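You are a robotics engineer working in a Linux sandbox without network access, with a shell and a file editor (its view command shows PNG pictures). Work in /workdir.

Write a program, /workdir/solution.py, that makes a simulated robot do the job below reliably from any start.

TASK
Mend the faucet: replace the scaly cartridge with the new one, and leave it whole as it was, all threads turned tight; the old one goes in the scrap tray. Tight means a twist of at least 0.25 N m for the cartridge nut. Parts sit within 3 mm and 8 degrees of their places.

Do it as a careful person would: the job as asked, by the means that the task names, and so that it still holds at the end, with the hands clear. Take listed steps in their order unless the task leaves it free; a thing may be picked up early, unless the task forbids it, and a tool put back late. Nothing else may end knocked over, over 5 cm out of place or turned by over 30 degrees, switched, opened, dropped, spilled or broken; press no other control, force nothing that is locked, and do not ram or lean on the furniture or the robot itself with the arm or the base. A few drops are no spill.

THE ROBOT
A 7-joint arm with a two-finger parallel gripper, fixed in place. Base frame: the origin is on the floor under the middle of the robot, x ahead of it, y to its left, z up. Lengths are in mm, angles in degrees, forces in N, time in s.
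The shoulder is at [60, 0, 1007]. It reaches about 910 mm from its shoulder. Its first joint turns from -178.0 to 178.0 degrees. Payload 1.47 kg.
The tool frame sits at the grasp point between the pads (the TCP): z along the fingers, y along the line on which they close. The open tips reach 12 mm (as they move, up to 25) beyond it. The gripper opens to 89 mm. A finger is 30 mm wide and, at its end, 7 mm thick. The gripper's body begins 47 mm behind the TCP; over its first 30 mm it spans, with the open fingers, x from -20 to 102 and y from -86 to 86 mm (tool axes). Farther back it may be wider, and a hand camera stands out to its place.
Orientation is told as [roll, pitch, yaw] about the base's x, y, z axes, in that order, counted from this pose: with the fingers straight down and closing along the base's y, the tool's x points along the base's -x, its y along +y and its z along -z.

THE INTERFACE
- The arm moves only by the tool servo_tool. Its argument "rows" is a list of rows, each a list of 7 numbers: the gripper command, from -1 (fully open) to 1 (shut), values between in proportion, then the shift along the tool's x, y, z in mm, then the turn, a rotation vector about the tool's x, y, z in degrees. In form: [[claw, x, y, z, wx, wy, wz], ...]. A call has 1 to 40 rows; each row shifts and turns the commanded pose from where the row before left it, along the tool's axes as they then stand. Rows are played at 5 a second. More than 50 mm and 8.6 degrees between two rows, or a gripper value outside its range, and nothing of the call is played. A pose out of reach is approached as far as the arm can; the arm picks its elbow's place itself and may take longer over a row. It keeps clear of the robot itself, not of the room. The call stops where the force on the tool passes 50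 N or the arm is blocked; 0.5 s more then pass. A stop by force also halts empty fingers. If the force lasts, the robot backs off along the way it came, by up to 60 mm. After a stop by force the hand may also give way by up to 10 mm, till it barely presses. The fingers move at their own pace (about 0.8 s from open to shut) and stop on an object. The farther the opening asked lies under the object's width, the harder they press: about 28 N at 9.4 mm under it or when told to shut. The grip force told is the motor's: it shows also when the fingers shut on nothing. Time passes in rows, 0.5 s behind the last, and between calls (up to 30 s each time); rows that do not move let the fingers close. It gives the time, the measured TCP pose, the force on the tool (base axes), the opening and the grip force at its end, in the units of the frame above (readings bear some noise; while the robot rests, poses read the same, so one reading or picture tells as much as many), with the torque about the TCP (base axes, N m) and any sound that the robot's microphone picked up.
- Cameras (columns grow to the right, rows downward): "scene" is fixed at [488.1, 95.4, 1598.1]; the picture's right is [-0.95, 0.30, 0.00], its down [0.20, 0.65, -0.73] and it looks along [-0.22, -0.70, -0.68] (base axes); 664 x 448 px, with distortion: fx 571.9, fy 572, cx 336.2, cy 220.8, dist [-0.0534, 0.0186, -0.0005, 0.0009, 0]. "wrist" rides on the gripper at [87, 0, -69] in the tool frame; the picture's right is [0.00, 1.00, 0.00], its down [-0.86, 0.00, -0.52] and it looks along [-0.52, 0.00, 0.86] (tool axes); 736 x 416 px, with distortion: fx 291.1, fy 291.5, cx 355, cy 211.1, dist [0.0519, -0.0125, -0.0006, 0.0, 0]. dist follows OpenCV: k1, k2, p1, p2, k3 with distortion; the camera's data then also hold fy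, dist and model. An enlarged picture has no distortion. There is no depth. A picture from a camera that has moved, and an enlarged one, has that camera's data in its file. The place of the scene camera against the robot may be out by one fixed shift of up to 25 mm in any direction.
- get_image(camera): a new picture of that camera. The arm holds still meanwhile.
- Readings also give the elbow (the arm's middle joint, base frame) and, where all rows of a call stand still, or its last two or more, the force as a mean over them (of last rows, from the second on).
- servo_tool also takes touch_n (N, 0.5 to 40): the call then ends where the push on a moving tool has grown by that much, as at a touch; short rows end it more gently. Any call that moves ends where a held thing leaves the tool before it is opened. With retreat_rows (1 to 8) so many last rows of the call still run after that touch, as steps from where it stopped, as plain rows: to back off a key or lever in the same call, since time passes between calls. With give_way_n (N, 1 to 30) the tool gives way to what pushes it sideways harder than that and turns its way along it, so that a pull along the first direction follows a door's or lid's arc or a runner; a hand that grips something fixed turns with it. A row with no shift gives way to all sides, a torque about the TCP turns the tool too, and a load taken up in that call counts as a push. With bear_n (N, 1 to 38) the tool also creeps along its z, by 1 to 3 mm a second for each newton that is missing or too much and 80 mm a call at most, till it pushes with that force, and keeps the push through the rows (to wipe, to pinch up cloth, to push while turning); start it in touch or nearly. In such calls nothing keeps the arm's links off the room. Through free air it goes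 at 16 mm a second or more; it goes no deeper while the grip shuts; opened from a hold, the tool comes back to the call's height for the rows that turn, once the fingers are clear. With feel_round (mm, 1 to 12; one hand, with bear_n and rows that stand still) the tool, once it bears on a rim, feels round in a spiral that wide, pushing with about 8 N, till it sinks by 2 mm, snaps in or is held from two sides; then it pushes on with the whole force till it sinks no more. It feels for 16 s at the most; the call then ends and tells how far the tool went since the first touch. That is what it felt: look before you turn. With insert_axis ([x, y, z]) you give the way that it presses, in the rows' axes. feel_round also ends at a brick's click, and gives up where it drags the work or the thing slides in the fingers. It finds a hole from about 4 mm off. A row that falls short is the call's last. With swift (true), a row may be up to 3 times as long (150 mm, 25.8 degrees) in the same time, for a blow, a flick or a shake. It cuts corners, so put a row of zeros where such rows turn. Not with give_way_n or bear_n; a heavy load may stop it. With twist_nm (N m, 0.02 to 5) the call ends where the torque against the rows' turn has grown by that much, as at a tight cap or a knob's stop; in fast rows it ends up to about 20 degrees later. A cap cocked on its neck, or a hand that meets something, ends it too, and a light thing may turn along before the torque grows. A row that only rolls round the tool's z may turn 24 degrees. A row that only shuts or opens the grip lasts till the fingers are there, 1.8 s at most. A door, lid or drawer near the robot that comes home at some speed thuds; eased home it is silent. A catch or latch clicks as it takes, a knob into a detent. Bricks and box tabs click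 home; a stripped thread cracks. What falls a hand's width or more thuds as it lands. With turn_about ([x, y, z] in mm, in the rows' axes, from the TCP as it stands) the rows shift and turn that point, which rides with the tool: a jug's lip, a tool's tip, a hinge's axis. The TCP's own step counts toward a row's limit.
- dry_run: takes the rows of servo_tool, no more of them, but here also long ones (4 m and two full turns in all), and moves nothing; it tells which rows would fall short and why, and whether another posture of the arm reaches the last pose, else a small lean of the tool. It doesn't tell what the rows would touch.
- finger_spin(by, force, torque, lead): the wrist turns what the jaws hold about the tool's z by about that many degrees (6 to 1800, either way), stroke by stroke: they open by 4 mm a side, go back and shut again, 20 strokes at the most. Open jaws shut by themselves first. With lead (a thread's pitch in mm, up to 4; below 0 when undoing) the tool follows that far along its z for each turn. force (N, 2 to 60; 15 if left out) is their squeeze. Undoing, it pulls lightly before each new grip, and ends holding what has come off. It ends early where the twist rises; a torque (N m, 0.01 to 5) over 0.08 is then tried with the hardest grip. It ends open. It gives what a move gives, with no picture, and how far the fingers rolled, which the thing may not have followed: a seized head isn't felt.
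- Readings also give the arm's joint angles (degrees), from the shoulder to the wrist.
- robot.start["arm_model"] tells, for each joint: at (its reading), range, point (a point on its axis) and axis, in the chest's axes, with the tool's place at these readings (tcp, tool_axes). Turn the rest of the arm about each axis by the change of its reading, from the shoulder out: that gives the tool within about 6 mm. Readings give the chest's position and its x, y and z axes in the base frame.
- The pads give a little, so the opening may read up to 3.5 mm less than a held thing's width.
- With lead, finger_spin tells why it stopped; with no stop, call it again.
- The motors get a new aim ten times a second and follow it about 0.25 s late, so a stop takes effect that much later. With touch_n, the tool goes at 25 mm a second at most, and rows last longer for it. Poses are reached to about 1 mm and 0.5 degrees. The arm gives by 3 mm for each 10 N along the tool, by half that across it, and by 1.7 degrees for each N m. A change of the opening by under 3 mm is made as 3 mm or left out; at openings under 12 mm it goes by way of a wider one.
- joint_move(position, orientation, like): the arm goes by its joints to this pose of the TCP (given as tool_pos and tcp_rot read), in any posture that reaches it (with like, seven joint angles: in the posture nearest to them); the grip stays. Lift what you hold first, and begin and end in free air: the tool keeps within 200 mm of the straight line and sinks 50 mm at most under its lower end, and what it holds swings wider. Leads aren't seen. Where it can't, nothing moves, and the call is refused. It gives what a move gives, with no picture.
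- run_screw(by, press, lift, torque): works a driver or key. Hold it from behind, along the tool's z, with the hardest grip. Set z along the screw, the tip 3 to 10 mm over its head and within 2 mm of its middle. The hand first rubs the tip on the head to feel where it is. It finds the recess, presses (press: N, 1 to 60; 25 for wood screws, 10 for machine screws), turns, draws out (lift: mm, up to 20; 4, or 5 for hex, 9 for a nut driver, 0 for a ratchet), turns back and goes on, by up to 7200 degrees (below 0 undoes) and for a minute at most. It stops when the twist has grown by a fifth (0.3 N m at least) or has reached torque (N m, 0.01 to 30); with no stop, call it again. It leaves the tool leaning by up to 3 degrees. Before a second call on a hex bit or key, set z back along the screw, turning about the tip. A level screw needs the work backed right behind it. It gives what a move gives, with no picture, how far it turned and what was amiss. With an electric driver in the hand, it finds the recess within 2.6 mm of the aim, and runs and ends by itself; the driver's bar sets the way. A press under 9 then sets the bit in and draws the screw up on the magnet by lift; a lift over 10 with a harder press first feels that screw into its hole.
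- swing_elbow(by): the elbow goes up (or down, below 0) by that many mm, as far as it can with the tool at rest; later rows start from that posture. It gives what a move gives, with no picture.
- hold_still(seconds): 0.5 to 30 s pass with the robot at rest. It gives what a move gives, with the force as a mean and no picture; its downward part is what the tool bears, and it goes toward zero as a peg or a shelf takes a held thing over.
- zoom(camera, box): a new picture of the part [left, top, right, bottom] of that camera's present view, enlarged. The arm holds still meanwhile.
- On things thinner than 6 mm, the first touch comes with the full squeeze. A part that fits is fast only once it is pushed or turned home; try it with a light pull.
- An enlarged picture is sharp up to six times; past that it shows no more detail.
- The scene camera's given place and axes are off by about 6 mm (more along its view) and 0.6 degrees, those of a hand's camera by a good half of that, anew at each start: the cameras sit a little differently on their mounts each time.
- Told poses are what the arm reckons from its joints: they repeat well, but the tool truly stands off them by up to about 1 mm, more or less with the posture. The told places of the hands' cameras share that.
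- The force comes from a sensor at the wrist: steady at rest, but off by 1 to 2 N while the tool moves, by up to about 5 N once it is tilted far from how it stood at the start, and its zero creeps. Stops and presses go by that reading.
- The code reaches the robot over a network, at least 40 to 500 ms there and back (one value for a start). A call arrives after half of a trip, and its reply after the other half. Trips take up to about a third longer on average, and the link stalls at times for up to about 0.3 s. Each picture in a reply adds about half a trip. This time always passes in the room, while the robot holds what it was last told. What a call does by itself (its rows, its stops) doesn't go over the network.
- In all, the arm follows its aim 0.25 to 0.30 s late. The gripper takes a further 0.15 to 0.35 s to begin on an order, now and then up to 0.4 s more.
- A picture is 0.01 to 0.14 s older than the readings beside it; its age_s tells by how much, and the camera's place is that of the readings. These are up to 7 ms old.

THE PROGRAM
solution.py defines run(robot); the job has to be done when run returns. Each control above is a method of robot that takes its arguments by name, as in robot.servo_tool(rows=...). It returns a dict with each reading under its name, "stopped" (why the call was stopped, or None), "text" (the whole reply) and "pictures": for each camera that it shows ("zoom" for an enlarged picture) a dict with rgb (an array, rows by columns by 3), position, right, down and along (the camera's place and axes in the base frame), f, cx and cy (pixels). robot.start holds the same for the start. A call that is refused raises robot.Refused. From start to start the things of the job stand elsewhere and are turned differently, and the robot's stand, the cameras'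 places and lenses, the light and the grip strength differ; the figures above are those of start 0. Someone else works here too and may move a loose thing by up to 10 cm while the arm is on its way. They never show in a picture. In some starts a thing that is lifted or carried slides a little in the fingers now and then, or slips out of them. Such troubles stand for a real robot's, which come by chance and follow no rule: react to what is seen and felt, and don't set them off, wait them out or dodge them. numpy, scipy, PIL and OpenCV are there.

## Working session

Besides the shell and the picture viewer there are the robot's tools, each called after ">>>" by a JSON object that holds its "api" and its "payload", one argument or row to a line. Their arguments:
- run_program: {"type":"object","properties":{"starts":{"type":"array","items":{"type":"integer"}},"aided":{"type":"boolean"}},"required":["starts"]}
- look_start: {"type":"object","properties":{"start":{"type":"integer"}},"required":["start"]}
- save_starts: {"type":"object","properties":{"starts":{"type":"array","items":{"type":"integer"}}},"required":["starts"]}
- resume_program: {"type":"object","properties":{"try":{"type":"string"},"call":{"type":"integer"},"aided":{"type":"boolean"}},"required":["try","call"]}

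Start 0 reads:
clock: 0.0
tool_pos: [140.6, -365.7, 1247.0]
tcp_rot: [0.1, 0.0, 0.1]
ft_force: [0.0, 0.0, 0.0]
torque: [0.0, 0.0, 0.0]
gripper_width: 88.9
gripper_force: 0.0
joint angles: [-76.8, -9.6, -0.7, 79.7, -0.1, 109.9, 102.4]
elbow: [59.9, -3.2, 1305.1]
chest position: [0.1, -0.0, 1007.1]
chest axes: [[1.0, 0.0002, 0.0], [-0.0002, 1.0, 0.0], [0.0, 0.0, 1.0]]
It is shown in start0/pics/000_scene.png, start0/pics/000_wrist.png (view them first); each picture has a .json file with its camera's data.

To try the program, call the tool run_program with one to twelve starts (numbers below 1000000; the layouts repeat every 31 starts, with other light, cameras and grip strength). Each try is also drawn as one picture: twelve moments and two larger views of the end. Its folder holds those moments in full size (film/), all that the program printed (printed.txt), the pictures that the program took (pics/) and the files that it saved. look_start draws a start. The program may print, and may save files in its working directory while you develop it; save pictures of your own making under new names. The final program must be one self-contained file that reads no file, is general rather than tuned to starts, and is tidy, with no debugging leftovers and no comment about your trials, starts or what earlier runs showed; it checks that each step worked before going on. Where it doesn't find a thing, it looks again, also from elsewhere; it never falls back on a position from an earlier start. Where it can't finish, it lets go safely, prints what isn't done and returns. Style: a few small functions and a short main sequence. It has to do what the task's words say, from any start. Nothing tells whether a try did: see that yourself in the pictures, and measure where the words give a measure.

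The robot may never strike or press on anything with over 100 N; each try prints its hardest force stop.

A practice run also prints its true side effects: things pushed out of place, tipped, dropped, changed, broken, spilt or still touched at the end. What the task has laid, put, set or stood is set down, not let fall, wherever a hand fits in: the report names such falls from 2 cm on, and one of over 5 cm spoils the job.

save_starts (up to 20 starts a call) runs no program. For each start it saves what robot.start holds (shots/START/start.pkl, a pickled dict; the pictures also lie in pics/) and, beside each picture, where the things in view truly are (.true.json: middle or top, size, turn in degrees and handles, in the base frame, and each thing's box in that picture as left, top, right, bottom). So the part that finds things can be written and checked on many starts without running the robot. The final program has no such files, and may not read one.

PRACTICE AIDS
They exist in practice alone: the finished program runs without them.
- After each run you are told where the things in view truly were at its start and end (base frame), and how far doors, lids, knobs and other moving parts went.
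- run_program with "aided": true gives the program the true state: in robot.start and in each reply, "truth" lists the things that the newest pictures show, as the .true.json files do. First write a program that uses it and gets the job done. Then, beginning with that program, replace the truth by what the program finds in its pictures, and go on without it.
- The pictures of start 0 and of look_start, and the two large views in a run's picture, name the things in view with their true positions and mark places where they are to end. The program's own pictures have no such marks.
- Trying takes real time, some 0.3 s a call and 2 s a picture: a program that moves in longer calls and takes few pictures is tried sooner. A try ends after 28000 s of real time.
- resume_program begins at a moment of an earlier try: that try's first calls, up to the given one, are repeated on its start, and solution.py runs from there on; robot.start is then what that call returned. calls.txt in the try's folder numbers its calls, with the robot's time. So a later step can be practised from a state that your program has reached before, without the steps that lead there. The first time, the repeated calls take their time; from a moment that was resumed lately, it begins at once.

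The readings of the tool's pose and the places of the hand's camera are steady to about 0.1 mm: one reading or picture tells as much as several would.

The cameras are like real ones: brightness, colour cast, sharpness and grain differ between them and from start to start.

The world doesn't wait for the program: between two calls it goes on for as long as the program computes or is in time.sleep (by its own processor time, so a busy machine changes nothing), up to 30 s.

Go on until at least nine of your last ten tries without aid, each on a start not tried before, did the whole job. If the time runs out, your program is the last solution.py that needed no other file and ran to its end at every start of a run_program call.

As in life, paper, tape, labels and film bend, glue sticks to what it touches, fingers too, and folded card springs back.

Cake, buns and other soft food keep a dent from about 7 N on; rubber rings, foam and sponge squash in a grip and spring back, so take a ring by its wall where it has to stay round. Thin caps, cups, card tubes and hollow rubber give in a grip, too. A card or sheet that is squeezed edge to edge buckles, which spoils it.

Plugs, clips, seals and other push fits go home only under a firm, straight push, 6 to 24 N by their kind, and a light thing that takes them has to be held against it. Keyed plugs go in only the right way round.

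```bash
cd /workdir; ls -laR . | head -50; cat start0/pics/*.json; nproc; free -g; python3 -c "import cv2, scipy, numpy; print(cv2.__version__, scipy.__version__, numpy.__version__)"; pip list 2>/dev/null
```

```text
.:
total 16
drwxr-xr-x  4 agent agent 4096 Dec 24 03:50 .
drwxr-xr-x 22 root  root  4096 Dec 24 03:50 ..
drwxr-xr-x  2 agent agent 4096 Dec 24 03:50 pics
drwxr-xr-x  3 agent agent 4096 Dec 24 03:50 start0

./pics:
total 8
drwxr-xr-x 2 agent agent 4096 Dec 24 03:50 .
drwxr-xr-x 4 agent agent 4096 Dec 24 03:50 ..

./start0:
total 12
drwxr-xr-x 3 agent agent 4096 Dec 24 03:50 .
drwxr-xr-x 4 agent agent 4096 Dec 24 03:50 ..
drwxr-xr-x 2 agent agent 4096 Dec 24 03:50 pics

./start0/pics:
total 848
drwxr-xr-x 2 agent agent   4096 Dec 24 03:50 .
drwxr-xr-x 3 agent agent   4096 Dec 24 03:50 ..
-rw-r--r-- 1 agent agent    272 Jan  1  1970 000_scene.json
-rw-r--r-- 1 agent agent 419249 Jan  1  1970 000_scene.png
-rw-r--r-- 1 agent agent    269 Jan  1  1970 000_wrist.json
-rw-r--r-- 1 agent agent 427171 Jan  1  1970 000_wrist.png
{"position": [488.1, 95.4, 1598.1], "right": [-0.9546, 0.298, 0.0], "down": [0.203, 0.6503, -0.7321], "along": [-0.2182, -0.6988, -0.6812], "f": 571.9, "cx": 336.2, "cy": 220.8, "fy": 572.0, "dist": [-0.0534, 0.0186, -0.0005, 0.0009, 0], "model": "radial", "age_s": 0.072}{"position": [54.0, -364.8, 1315.7], "right": [0.0005, 1.0, 0.0007], "down": [0.8557, -0.0008, 0.5173], "along": [0.5174, 0.0004, -0.8557], "f": 291.1, "cx": 355.0, "cy": 211.1, "fy": 291.5, "dist": [0.0519, -0.0125, -0.0006, 0.0, 0], "model": "radial", "age_s": 0.087}2
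               total        used        free      shared  buff/cache   available
Mem:               3           0           3           0           0           3
Swap:              0           0           0
4.12.0 1.16.1 2.3.5
```

View /workdir/start0/pics/000_scene.png

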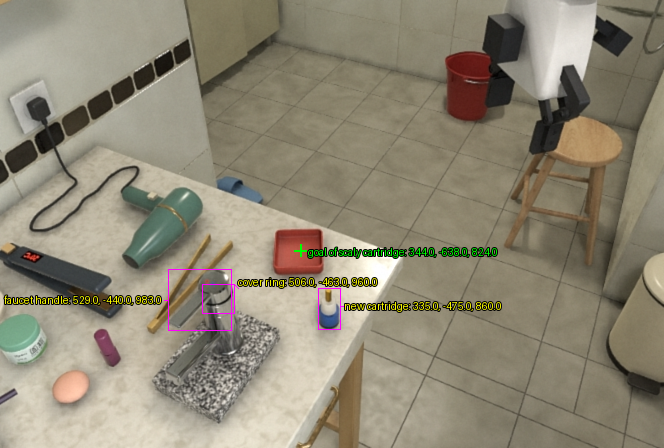

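View /workdir/start0/pics/000_wrist.png

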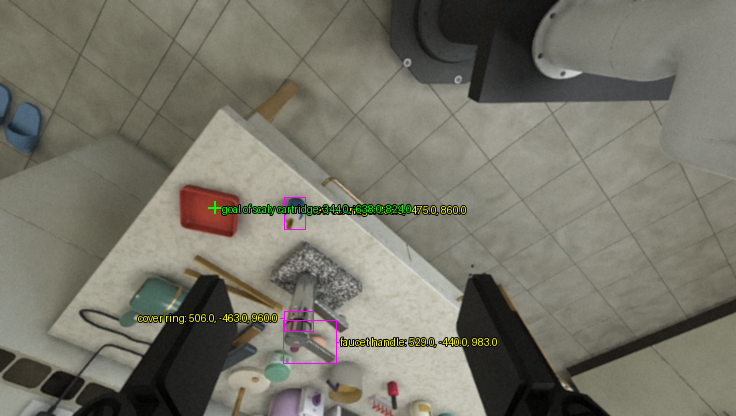

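>>> {"api": "save_starts", "payload": {
  "starts": [0,1,2,3,4,5,6,7,8,9,10,11,12,13,14,15,16,17,18,19]
}}

```text
shots/0: start.pkl, pics/000_scene.true.json, pics/000_wrist.true.json
shots/1: start.pkl, pics/000_scene.true.json, pics/000_wrist.true.json
shots/2: start.pkl, pics/000_scene.true.json, pics/000_wrist.true.json
shots/3: start.pkl, pics/000_scene.true.json, pics/000_wrist.true.json
shots/4: start.pkl, pics/000_scene.true.json, pics/000_wrist.true.json
shots/5: start.pkl, pics/000_scene.true.json, pics/000_wrist.true.json
shots/6: start.pkl, pics/000_scene.true.json, pics/000_wrist.true.json
shots/7: start.pkl, pics/000_scene.true.json, pics/000_wrist.true.json
shots/8: start.pkl, pics/000_scene.true.json, pics/000_wrist.true.json
shots/9: start.pkl, pics/000_scene.true.json, pics/000_wrist.true.json
shots/10: start.pkl, pics/000_scene.true.json, pics/000_wrist.true.json
shots/11: start.pkl, pics/000_scene.true.json, pics/000_wrist.true.json
shots/12: start.pkl, pics/000_scene.true.json, pics/000_wrist.true.json
shots/13: start.pkl, pics/000_scene.true.json, pics/000_wrist.true.json
shots/14: start.pkl, pics/000_scene.true.json, pics/000_wrist.true.json
shots/15: start.pkl, pics/000_scene.true.json, pics/000_wrist.true.json
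shots/16: start.pkl, pics/000_scene.true.json, pics/000_wrist.true.json
shots/17: start.pkl, pics/000_scene.true.json, pics/000_wrist.true.json
shots/18: start.pkl, pics/000_scene.true.json, pics/000_wrist.true.json
shots/19: start.pkl, pics/000_scene.true.json, pics/000_wrist.true.json
```

>>> {"api": "look_start", "payload": {
  "start": 1
}}

```text
clock: 0.0
tool_pos: [74.7, -448.9, 1176.4]
tcp_rot: [0.0, 0.0, 0.0]
ft_force: [0.0, 0.0, 0.0]
torque: [0.0, 0.0, 0.0]
gripper_width: 88.8
gripper_force: 0.1
joint angles: [-88.1, -1.7, 0.0, 84.1, 0.0, 97.6, 91.8]
elbow: [61.0, -44.0, 1300.9]
chest position: [0.0, 0.1, 1007.0]
chest axes: [[1.0, 0.0002, 0.0], [-0.0002, 1.0, 0.0], [0.0, 0.0, 1.0]]
pictures: runs/002_start1/pics/000_scene.png, runs/002_start1/pics/000_wrist.png
```

```bash
cd /workdir; cat shots/0/pics/000_scene.true.json; echo; cat shots/0/pics/000_wrist.true.json; echo; ls shots/0/pics; python3 -c "
import pickle
d=pickle.load(open('shots/0/start.pkl','rb'))
for k,v in d.items():
    if k!='pictures': print(k,':',v)
print({k:{a:(b if a!='rgb' else b.shape) for a,b in v.items()} for k,v in d['pictures'].items()})
"
```

```text
{"time_s": 0.0, "things": [{"name": "new cartridge", "centre": [335.0, -475.0, 860.0], "size": [35.0, 35.0, 80.0], "yaw": -81.0, "tilt": 0, "foot_top_z": [820.0, 900.0], "box": [318, 288, 340, 329]}, {"name": "faucet handle", "centre": [529.0, -440.0, 983.0], "size": [109.0, 44.0, 29.0], "yaw": -135.0, "tilt": 2, "foot_top_z": [967.0, 1000.0], "box": [168, 269, 231, 330]}, {"name": "cover ring", "centre": [506.0, -463.0, 960.0], "size": [49.0, 49.0, 16.0], "yaw": -135.0, "tilt": 0, "foot_top_z": [952.0, 968.0], "box": [202, 284, 234, 313]}, {"name": "mixer scrap", "top": [344.0, -638.0, 824.0], "size": [94.0, 84.0], "yaw": -106.0}]}
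{"time_s": 0.0, "things": [{"name": "new cartridge", "centre": [335.0, -475.0, 860.0], "size": [35.0, 35.0, 80.0], "yaw": -81.0, "tilt": 0, "foot_top_z": [820.0, 900.0], "box": [284, 197, 305, 229]}, {"name": "faucet handle", "centre": [529.0, -440.0, 983.0], "size": [109.0, 44.0, 29.0], "yaw": -135.0, "tilt": 2, "foot_top_z": [967.0, 1000.0], "box": [283, 320, 336, 363]}, {"name": "cover ring", "centre": [506.0, -463.0, 960.0], "size": [49.0, 49.0, 16.0], "yaw": -135.0, "tilt": 0, "foot_top_z": [952.0, 968.0], "box": [284, 311, 313, 331]}, {"name": "mixer scrap", "top": [344.0, -638.0, 824.0], "size": [94.0, 84.0], "yaw": -106.0}]}
000_scene.json
000_scene.png
000_scene.true.json
000_wrist.json
000_wrist.png
000_wrist.true.json
stopped : None
text : clock: 0.0
tool_pos: [140.6, -365.7, 1247.0]
tcp_rot: [0.1, 0.0, 0.1]
ft_force: [0.0, 0.0, 0.0]
torque: [0.0, 0.0, 0.0]
gripper_width: 88.9
gripper_force: 0.0
joint angles: [-76.8, -9.6, -0.7, 79.7, -0.1, 109.9, 102.4]
elbow: [59.9, -3.2, 1305.1]
chest position: [0.1, -0.0, 1007.1]
chest axes: [[1.0, 0.0002, 0.0], [-0.0002, 1.0, 0.0], [0.0, 0.0, 1.0]]
clock : 0.0
tool_pos : [140.6, -365.7, 1247.0]
tcp_rot : [0.1, 0.0, 0.1]
ft_force : [0.0, 0.0, 0.0]
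torque : [0.0, 0.0, 0.0]
gripper_width : 88.9
gripper_force : 0.0
joint angles : [-76.8, -9.6, -0.7, 79.7, -0.1, 109.9, 102.4]
elbow : [59.9, -3.2, 1305.1]
chest position : [0.1, -0.0, 1007.1]
chest axes : [[1.0, 0.0002, 0.0], [-0.0002, 1.0, 0.0], [0.0, 0.0, 1.0]]
arm_model : {'at': [-76.81, -9.58, -0.68, 79.7, -0.1, 109.94, 102.42], 'range': [[-175.0, 175.0], [-116.0, 118.0], [-175.0, 175.0], [-3.0, 181.0], [-175.0, 175.0], [-95.0, 178.0], [-175.0, 175.0]], 'point': [[60.0, 0.0, 0.0], [60.0, 0.0, 0.0], [48.9, 47.5, 288.9], [60.1, -3.1, 297.7], [123.8, -291.8, 487.0], [123.8, -291.8, 487.0], [140.2, -365.9, 389.9]], 'axis': [[0.0, 0.0, 1.0], [0.9736, 0.2282, 0.0], [-0.038, 0.162, 0.9861], [0.9762, 0.2167, 0.002], [0.2031, -0.9182, 0.3401], [0.9764, 0.2161, 0.0004], [0.0002, 0.0011, -1.0]], 'slides': [False, False, False, False, False, False, False], 'tcp': [140.2, -365.8, 240.1], 'tool_axes': [[-1.0, -0.0011, -0.0002], [-0.0011, 1.0, 0.0011], [0.0002, 0.0011, -1.0]]}
{'scene': {'position': array([ 488.1,   95.4, 1598.1]), 'right': array([-0.9546,  0.298 ,  0.    ]), 'down': array([ 0.203 ,  0.6503, -0.7321]), 'along': array([-0.2182, -0.6988, -0.6812]), 'f': 571.9, 'cx': 336.2, 'cy': 220.8, 'fy': 572.0, 'dist': array([-0.0534,  0.0186, -0.0005,  0.0009,  0.    ]), 'model': 'radial', 'age_s': 0.072, 'rgb': (448, 664, 3)}, 'wrist': {'position': array([  54. , -364.8, 1315.7]), 'right': array([5.e-04, 1.e+00, 7.e-04]), 'down': array([ 8.557e-01, -8.000e-04,  5.173e-01]), 'along': array([ 5.174e-01,  4.000e-04, -8.557e-01]), 'f': 291.1, 'cx': 355.0, 'cy': 211.1, 'fy': 291.5, 'dist': array([ 0.0519, -0.0125, -0.0006,  0.    ,  0.    ]), 'model': 'radial', 'age_s': 0.087, 'rgb': (416, 736, 3)}}
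```

View /workdir/runs/002_start1/pics/000_scene.png

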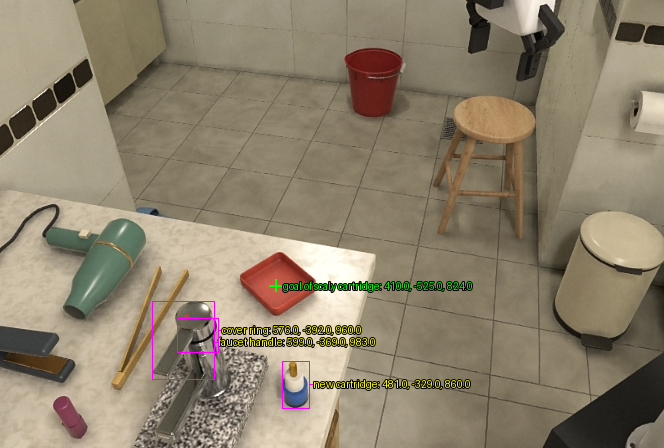

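>>> {"api": "save_starts", "payload": {
  "starts": [20,21,22,23,24,25,26,27,28,29,30]
}}

```text
shots/20: start.pkl, pics/000_scene.true.json, pics/000_wrist.true.json
shots/21: start.pkl, pics/000_scene.true.json, pics/000_wrist.true.json
shots/22: start.pkl, pics/000_scene.true.json, pics/000_wrist.true.json
shots/23: start.pkl, pics/000_scene.true.json, pics/000_wrist.true.json
shots/24: start.pkl, pics/000_scene.true.json, pics/000_wrist.true.json
shots/25: start.pkl, pics/000_scene.true.json, pics/000_wrist.true.json
shots/26: start.pkl, pics/000_scene.true.json, pics/000_wrist.true.json
shots/27: start.pkl, pics/000_scene.true.json, pics/000_wrist.true.json
shots/28: start.pkl, pics/000_scene.true.json, pics/000_wrist.true.json
shots/29: start.pkl, pics/000_scene.true.json, pics/000_wrist.true.json
shots/30: start.pkl, pics/000_scene.true.json, pics/000_wrist.true.json
```

```bash
cd /workdir; cat > /tmp/sum.py <<'E'
import pickle, json, numpy as np, cv2
ims=[];wims=[]
for s in range(31):
    d=pickle.load(open(f'shots/{s}/start.pkl','rb'))
    th={}
    for c in ('scene','wrist'):
        for t in json.load(open(f'shots/{s}/pics/000_{c}.true.json'))['things']:
            th.setdefault(t['name'],t)
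    print(s, d['tool_pos'], d['tcp_rot'], d['pictures']['scene']['position'], d['chest position'])
    for n,t in th.items(): print('    ',n,t.get('centre',t.get('top')),t['size'],t['yaw'],t.get('tilt'))
    ims.append(cv2.resize(d['pictures']['scene']['rgb'],(498,336),interpolation=cv2.INTER_AREA))
    wims.append(cv2.resize(d['pictures']['wrist']['rgb'],(498,281),interpolation=cv2.INTER_AREA))
    for i in (ims[-1],wims[-1]): cv2.putText(i,str(s),(5,25),0,0.8,(255,255,0),2)
ims.append(ims[0]*0);wims.append(wims[0]*0)
for k in range(2):
    cv2.imwrite(f'pics/all_scene{k}.png',np.vstack([np.hstack(ims[k*16+r*4:k*16+r*4+4]) for r in range(4)])[...,::-1])
    cv2.imwrite(f'pics/all_wrist{k}.png',np.vstack([np.hstack(wims[k*16+r*4:k*16+r*4+4]) for r in range(4)])[...,::-1])
E
python3 /tmp/sum.py
```

```text
0 [140.6, -365.7, 1247.0] [0.1, 0.0, 0.1] [ 488.1   95.4 1598.1] [0.1, -0.0, 1007.1]
     new cartridge [335.0, -475.0, 860.0] [35.0, 35.0, 80.0] -81.0 0
     faucet handle [529.0, -440.0, 983.0] [109.0, 44.0, 29.0] -135.0 2
     cover ring [506.0, -463.0, 960.0] [49.0, 49.0, 16.0] -135.0 0
     mixer scrap [344.0, -638.0, 824.0] [94.0, 84.0] -106.0 None
1 [74.7, -448.9, 1176.4] [0.0, 0.0, 0.0] [ 663.4   74.6 1531. ] [0.0, 0.1, 1007.0]
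     new cartridge [481.0, -329.0, 860.0] [35.0, 35.0, 80.0] -175.0 0
     faucet handle [599.0, -369.0, 983.0] [109.0, 44.0, 29.0] -135.0 2
     cover ring [576.0, -392.0, 960.0] [49.0, 49.0, 16.0] -135.0 0
     mixer scrap [410.0, -525.0, 824.0] [94.0, 84.0] -78.0 None
2 [306.3, -346.9, 1163.7] [0.0, 0.0, 0.0] [ 644.5 -876.5 1581.7] [-0.1, -0.0, 1007.2]
     new cartridge [354.0, -535.0, 860.0] [35.0, 35.0, 80.0] 24.0 0
     faucet handle [493.0, -475.0, 983.0] [109.0, 44.0, 29.0] -135.0 2
     cover ring [470.0, -498.0, 960.0] [49.0, 49.0, 16.0] -135.0 0
     mixer scrap [265.0, -652.0, 824.0] [94.0, 84.0] -62.0 None
     spare faucet body [491.0, -478.0, 886.0] [178.0, 120.0, 132.0] -135.0 0
3 [216.2, -387.2, 1169.7] [0.1, 0.0, 0.0] [ 829.9 -494.3 1606. ] [0.1, -0.0, 1006.9]
     new cartridge [453.0, -269.0, 860.0] [35.0, 35.0, 80.0] 37.0 0
     faucet handle [564.0, -334.0, 983.0] [109.0, 44.0, 29.0] -135.0 2
     cover ring [541.0, -357.0, 960.0] [49.0, 49.0, 16.0] -135.0 0
     mixer scrap [392.0, -474.0, 824.0] [94.0, 84.0] 123.0 None
     scrap tray [392.0, -474.0, 831.0] [100.0, 90.0, 22.0] 123.0 0
4 [118.8, -372.9, 1234.2] [0.0, 0.0, 0.0] [ 479.9  230.8 1458.6] [-0.0, -0.0, 1007.0]
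     new cartridge [402.0, -354.0, 860.0] [35.0, 35.0, 80.0] -88.0 0
     faucet handle [493.0, -405.0, 983.0] [109.0, 44.0, 29.0] -135.0 2
     cover ring [470.0, -428.0, 960.0] [49.0, 49.0, 16.0] -135.0 0
     mixer scrap [301.0, -584.0, 824.0] [94.0, 84.0] 159.0 None
5 [390.2, -247.9, 1208.5] [0.2, 0.1, -0.3] [ 642.4  197.5 1411.8] [0.2, -0.1, 1007.0]
     new cartridge [433.0, -360.0, 860.0] [35.0, 35.0, 80.0] 129.0 0
     faucet handle [529.0, -440.0, 983.0] [109.0, 44.0, 29.0] -135.0 2
     cover ring [506.0, -463.0, 960.0] [49.0, 49.0, 16.0] -135.0 0
     mixer scrap [375.0, -548.0, 824.0] [94.0, 84.0] 21.0 None
     spare faucet body [526.0, -443.0, 886.0] [178.0, 120.0, 132.0] -135.0 0
6 [278.5, -373.6, 1160.7] [0.0, 0.0, 0.0] [ 357.4  112.3 1633.4] [0.1, 0.0, 1006.9]
     new cartridge [460.0, -356.0, 860.0] [35.0, 35.0, 80.0] -166.0 0
     faucet handle [599.0, -369.0, 983.0] [109.0, 44.0, 29.0] -135.0 2
     cover ring [576.0, -392.0, 960.0] [49.0, 49.0, 16.0] -135.0 0
     mixer scrap [416.0, -480.0, 824.0] [94.0, 84.0] -49.0 None
     scrap tray [416.0, -480.0, 831.0] [100.0, 90.0, 22.0] -49.0 0
     spare faucet body [597.0, -372.0, 886.0] [178.0, 120.0, 132.0] -135.0 0
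7 [287.7, -217.1, 1203.6] [-0.1, -0.1, 0.1] [ 874.2 -478.6 1457.8] [-0.1, -0.1, 1006.9]
     new cartridge [229.0, -400.0, 860.0] [35.0, 35.0, 80.0] -121.0 0
     faucet handle [423.0, -405.0, 983.0] [109.0, 44.0, 29.0] -135.0 2
     cover ring [400.0, -428.0, 960.0] [49.0, 49.0, 16.0] -135.0 0
     mixer scrap [256.0, -581.0, 824.0] [94.0, 84.0] -117.0 None
     spare faucet body [420.0, -407.0, 886.0] [178.0, 120.0, 132.0] -135.0 0
8 [93.9, -402.7, 1218.7] [0.0, 0.0, 0.0] [1077.8 -430.8 1779.9] [-0.3, -0.1, 1007.0]
     new cartridge [260.0, -438.0, 860.0] [35.0, 35.0, 80.0] -160.0 0
     faucet handle [458.0, -440.0, 983.0] [109.0, 44.0, 29.0] -135.0 2
     cover ring [435.0, -463.0, 960.0] [49.0, 49.0, 16.0] -135.0 0
     mixer scrap [243.0, -606.0, 824.0] [94.0, 84.0] 137.0 None
9 [107.8, -403.4, 1217.6] [0.0, -0.1, 0.0] [ 715.2 -598.7 1654.3] [-0.1, -0.1, 1006.9]
     new cartridge [386.0, -417.0, 860.0] [35.0, 35.0, 80.0] 103.0 0
     faucet handle [564.0, -405.0, 983.0] [109.0, 44.0, 29.0] -135.0 2
     cover ring [541.0, -428.0, 960.0] [49.0, 49.0, 16.0] -135.0 0
     mixer scrap [391.0, -544.0, 824.0] [94.0, 84.0] -127.0 None
10 [316.9, 45.0, 1206.8] [0.0, 0.1, -0.1] [ 510.7  278.3 1623.5] [-0.1, 0.1, 1007.0]
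     new cartridge [528.0, -299.0, 860.0] [35.0, 35.0, 80.0] 138.0 0
     faucet handle [599.0, -369.0, 983.0] [109.0, 44.0, 29.0] -135.0 2
     cover ring [576.0, -392.0, 960.0] [49.0, 49.0, 16.0] -135.0 0
     mixer scrap [442.0, -493.0, 824.0] [94.0, 84.0] -173.0 None
11 [318.6, -296.0, 1184.9] [0.0, 0.0, 0.0] [ 604.3  103.  1541. ] [0.0, 0.0, 1007.0]
     new cartridge [432.0, -376.0, 860.0] [35.0, 35.0, 80.0] 132.0 0
     faucet handle [529.0, -440.0, 983.0] [109.0, 44.0, 29.0] -135.0 2
     cover ring [506.0, -463.0, 960.0] [49.0, 49.0, 16.0] -135.0 0
     mixer scrap [355.0, -566.0, 824.0] [94.0, 84.0] -165.0 None
     spare faucet body [526.0, -443.0, 886.0] [178.0, 120.0, 132.0] -135.0 0
12 [43.6, -365.4, 1206.6] [0.0, 0.0, 0.1] [ 456.    83.6 1643.4] [0.1, 0.0, 1007.0]
     new cartridge [393.0, -424.0, 860.0] [35.0, 35.0, 80.0] 108.0 0
     faucet handle [564.0, -405.0, 983.0] [109.0, 44.0, 29.0] -135.0 2
     cover ring [541.0, -428.0, 960.0] [49.0, 49.0, 16.0] -135.0 0
     mixer scrap [468.0, -575.0, 824.0] [94.0, 84.0] 27.0 None
13 [-30.5, -390.1, 1211.1] [0.0, 0.0, 0.0] [ 421.5  173.  1440.7] [-0.1, 0.1, 1006.8]
     new cartridge [238.0, -427.0, 860.0] [35.0, 35.0, 80.0] 94.0 0
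     faucet handle [387.0, -440.0, 983.0] [109.0, 44.0, 29.0] -135.0 2
     cover ring [364.0, -463.0, 960.0] [49.0, 49.0, 16.0] -135.0 0
     mixer scrap [175.0, -551.0, 824.0] [94.0, 84.0] -110.0 None
14 [133.6, -368.0, 1200.7] [0.0, 0.0, 0.0] [ 548.9  160.4 1599.1] [0.1, 0.1, 1007.0]
     new cartridge [381.0, -335.0, 860.0] [35.0, 35.0, 80.0] -62.0 0
     faucet handle [529.0, -299.0, 983.0] [109.0, 44.0, 29.0] -135.0 2
     cover ring [506.0, -322.0, 960.0] [49.0, 49.0, 16.0] -135.0 0
     mixer scrap [363.0, -470.0, 824.0] [94.0, 84.0] -66.0 None
15 [241.5, -336.4, 1191.5] [0.0, 0.0, 0.0] [ 547.1  105.1 1550.4] [-0.0, 0.1, 1007.1]
     new cartridge [432.0, -477.0, 860.0] [35.0, 35.0, 80.0] -171.0 0
     faucet handle [564.0, -405.0, 983.0] [109.0, 44.0, 29.0] -135.0 2
     cover ring [541.0, -428.0, 960.0] [49.0, 49.0, 16.0] -135.0 0
     mixer scrap [332.0, -517.0, 824.0] [94.0, 84.0] 48.0 None
     scrap tray [332.0, -517.0, 831.0] [100.0, 90.0, 22.0] 48.0 0
16 [7.8, -391.4, 1219.2] [0.0, 0.1, 0.1] [ 542.8  200.3 1489. ] [0.1, -0.0, 1007.1]
     new cartridge [389.0, -489.0, 860.0] [35.0, 35.0, 80.0] 119.0 0
     faucet handle [529.0, -440.0, 983.0] [109.0, 44.0, 29.0] -135.0 2
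     cover ring [506.0, -463.0, 960.0] [49.0, 49.0, 16.0] -135.0 0
     mixer scrap [367.0, -667.0, 824.0] [94.0, 84.0] -122.0 None
17 [354.1, -166.5, 1242.3] [0.0, 0.0, 0.0] [ 470.7  161.9 1581.8] [-0.0, -0.0, 1007.1]
     new cartridge [364.0, -413.0, 860.0] [35.0, 35.0, 80.0] 146.0 0
     faucet handle [493.0, -334.0, 983.0] [109.0, 44.0, 29.0] -135.0 2
     cover ring [470.0, -357.0, 960.0] [49.0, 49.0, 16.0] -135.0 0
     mixer scrap [319.0, -525.0, 824.0] [94.0, 84.0] -127.0 None
18 [290.6, -215.9, 1228.2] [0.0, 0.0, 0.1] [ 530.3  134.8 1476.6] [-0.1, 0.1, 1007.0]
     new cartridge [309.0, -477.0, 860.0] [35.0, 35.0, 80.0] 35.0 0
     faucet handle [458.0, -511.0, 983.0] [109.0, 44.0, 29.0] -135.0 2
     cover ring [435.0, -534.0, 960.0] [49.0, 49.0, 16.0] -135.0 0
     mixer scrap [314.0, -636.0, 824.0] [94.0, 84.0] 66.0 None
19 [192.6, -301.5, 1183.6] [0.0, 0.0, 0.0] [ 970.5 -326.6 1465.2] [0.1, 0.0, 1007.0]
     new cartridge [429.0, -394.0, 860.0] [35.0, 35.0, 80.0] 110.0 0
     faucet handle [564.0, -405.0, 983.0] [109.0, 44.0, 29.0] -135.0 2
     cover ring [541.0, -428.0, 960.0] [49.0, 49.0, 16.0] -135.0 0
     mixer scrap [339.0, -541.0, 824.0] [94.0, 84.0] -154.0 None
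20 [233.5, -360.0, 1171.4] [0.0, 0.0, -0.1] [ 864.3 -529.  1575.2] [-0.0, -0.1, 1006.9]
     new cartridge [341.0, -453.0, 860.0] [35.0, 35.0, 80.0] -145.0 0
     faucet handle [493.0, -405.0, 983.0] [109.0, 44.0, 29.0] -135.0 2
     cover ring [470.0, -428.0, 960.0] [49.0, 49.0, 16.0] -135.0 0
     mixer scrap [375.0, -567.0, 824.0] [94.0, 84.0] -65.0 None
     spare faucet body [491.0, -407.0, 886.0] [178.0, 120.0, 132.0] -135.0 0
     scrap tray [375.0, -567.0, 831.0] [100.0, 90.0, 22.0] -65.0 0
21 [384.7, -74.1, 1232.4] [0.0, -0.1, 0.1] [ 629.4 -603.7 1696.6] [0.1, 0.0, 1007.0]
     new cartridge [267.0, -380.0, 860.0] [35.0, 35.0, 80.0] -111.0 0
     faucet handle [423.0, -405.0, 983.0] [109.0, 44.0, 29.0] -135.0 2
     cover ring [400.0, -428.0, 960.0] [49.0, 49.0, 16.0] -135.0 0
     mixer scrap [257.0, -543.0, 824.0] [94.0, 84.0] -140.0 None
22 [126.3, -421.9, 1157.1] [0.0, 0.0, 0.0] [ 380.4  180.5 1500.5] [-0.1, -0.1, 1007.0]
     new cartridge [471.0, -520.0, 860.0] [35.0, 35.0, 80.0] -22.0 0
     faucet handle [599.0, -369.0, 983.0] [109.0, 44.0, 29.0] -135.0 2
     cover ring [576.0, -392.0, 960.0] [49.0, 49.0, 16.0] -135.0 0
     mixer scrap [402.0, -433.0, 824.0] [94.0, 84.0] -95.0 None
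     scrap tray [402.0, -433.0, 831.0] [100.0, 90.0, 22.0] -95.0 0
23 [389.2, -39.8, 1188.9] [-0.2, 0.0, -0.1] [ 784.7 -628.4 1653.8] [0.0, 0.1, 1006.9]
     new cartridge [456.0, -490.0, 860.0] [35.0, 35.0, 80.0] 3.0 0
     faucet handle [564.0, -405.0, 983.0] [109.0, 44.0, 29.0] -135.0 2
     cover ring [541.0, -428.0, 960.0] [49.0, 49.0, 16.0] -135.0 0
     mixer scrap [337.0, -555.0, 824.0] [94.0, 84.0] 9.0 None
24 [455.6, -82.7, 1192.6] [0.1, 0.0, 0.0] [ 756.8  239.4 1448. ] [0.1, 0.0, 1007.0]
     new cartridge [340.0, -317.0, 860.0] [35.0, 35.0, 80.0] -80.0 0
     faucet handle [458.0, -369.0, 983.0] [109.0, 44.0, 29.0] -135.0 2
     cover ring [435.0, -392.0, 960.0] [49.0, 49.0, 16.0] -135.0 0
     mixer scrap [298.0, -448.0, 824.0] [94.0, 84.0] 27.0 None
25 [99.5, -304.7, 1253.6] [0.0, 0.0, 0.0] [ 373.8  206.9 1464.5] [-0.0, 0.1, 1006.8]
     new cartridge [311.0, -531.0, 860.0] [35.0, 35.0, 80.0] 117.0 0
     faucet handle [458.0, -440.0, 983.0] [109.0, 44.0, 29.0] -135.0 2
     cover ring [435.0, -463.0, 960.0] [49.0, 49.0, 16.0] -135.0 0
     mixer scrap [263.0, -637.0, 824.0] [94.0, 84.0] -142.0 None
26 [339.0, -187.1, 1190.8] [0.0, 0.0, 0.1] [ 378.   282.3 1488. ] [0.1, -0.1, 1006.9]
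     new cartridge [344.0, -320.0, 860.0] [35.0, 35.0, 80.0] 141.0 0
     faucet handle [458.0, -369.0, 983.0] [109.0, 44.0, 29.0] -135.0 2
     cover ring [435.0, -392.0, 960.0] [49.0, 49.0, 16.0] -135.0 0
     mixer scrap [336.0, -534.0, 824.0] [94.0, 84.0] -60.0 None
     spare faucet body [455.0, -372.0, 886.0] [178.0, 120.0, 132.0] -135.0 0
27 [78.2, -310.7, 1251.6] [0.0, 0.0, 0.0] [ 268.9  191.7 1588.7] [-0.0, 0.2, 1007.2]
     new cartridge [395.0, -284.0, 860.0] [35.0, 35.0, 80.0] -54.0 0
     faucet handle [458.0, -369.0, 983.0] [109.0, 44.0, 29.0] -135.0 2
     cover ring [435.0, -392.0, 960.0] [49.0, 49.0, 16.0] -135.0 0
     mixer scrap [307.0, -493.0, 824.0] [94.0, 84.0] -106.0 None
28 [35.0, -391.9, 1237.7] [-0.1, 0.0, 0.0] [ 466.2  249.9 1933.4] [-0.0, 0.1, 1007.0]
     new cartridge [351.0, -497.0, 860.0] [35.0, 35.0, 80.0] 3.0 0
     faucet handle [529.0, -440.0, 983.0] [109.0, 44.0, 29.0] -135.0 2
     cover ring [506.0, -463.0, 960.0] [49.0, 49.0, 16.0] -135.0 0
     mixer scrap [412.0, -597.0, 824.0] [94.0, 84.0] -105.0 None
29 [300.1, -203.9, 1183.6] [0.0, 0.0, 0.0] [ 797.2 -532.  1624.6] [-0.2, -0.0, 1007.0]
     new cartridge [380.0, -302.0, 860.0] [35.0, 35.0, 80.0] 139.0 0
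     faucet handle [493.0, -334.0, 983.0] [109.0, 44.0, 29.0] -135.0 2
     cover ring [470.0, -357.0, 960.0] [49.0, 49.0, 16.0] -135.0 0
     mixer scrap [341.0, -534.0, 824.0] [94.0, 84.0] -103.0 None
     spare faucet body [491.0, -337.0, 886.0] [178.0, 120.0, 132.0] -135.0 0
30 [338.6, -135.6, 1252.8] [0.0, 0.0, 0.0] [ 927.5 -432.9 1522.8] [-0.1, 0.0, 1007.0]
     new cartridge [350.0, -524.0, 860.0] [35.0, 35.0, 80.0] 172.0 0
     faucet handle [493.0, -475.0, 983.0] [109.0, 44.0, 29.0] -135.0 2
     cover ring [470.0, -498.0, 960.0] [49.0, 49.0, 16.0] -135.0 0
     mixer scrap [287.0, -619.0, 824.0] [94.0, 84.0] -161.0 None
```

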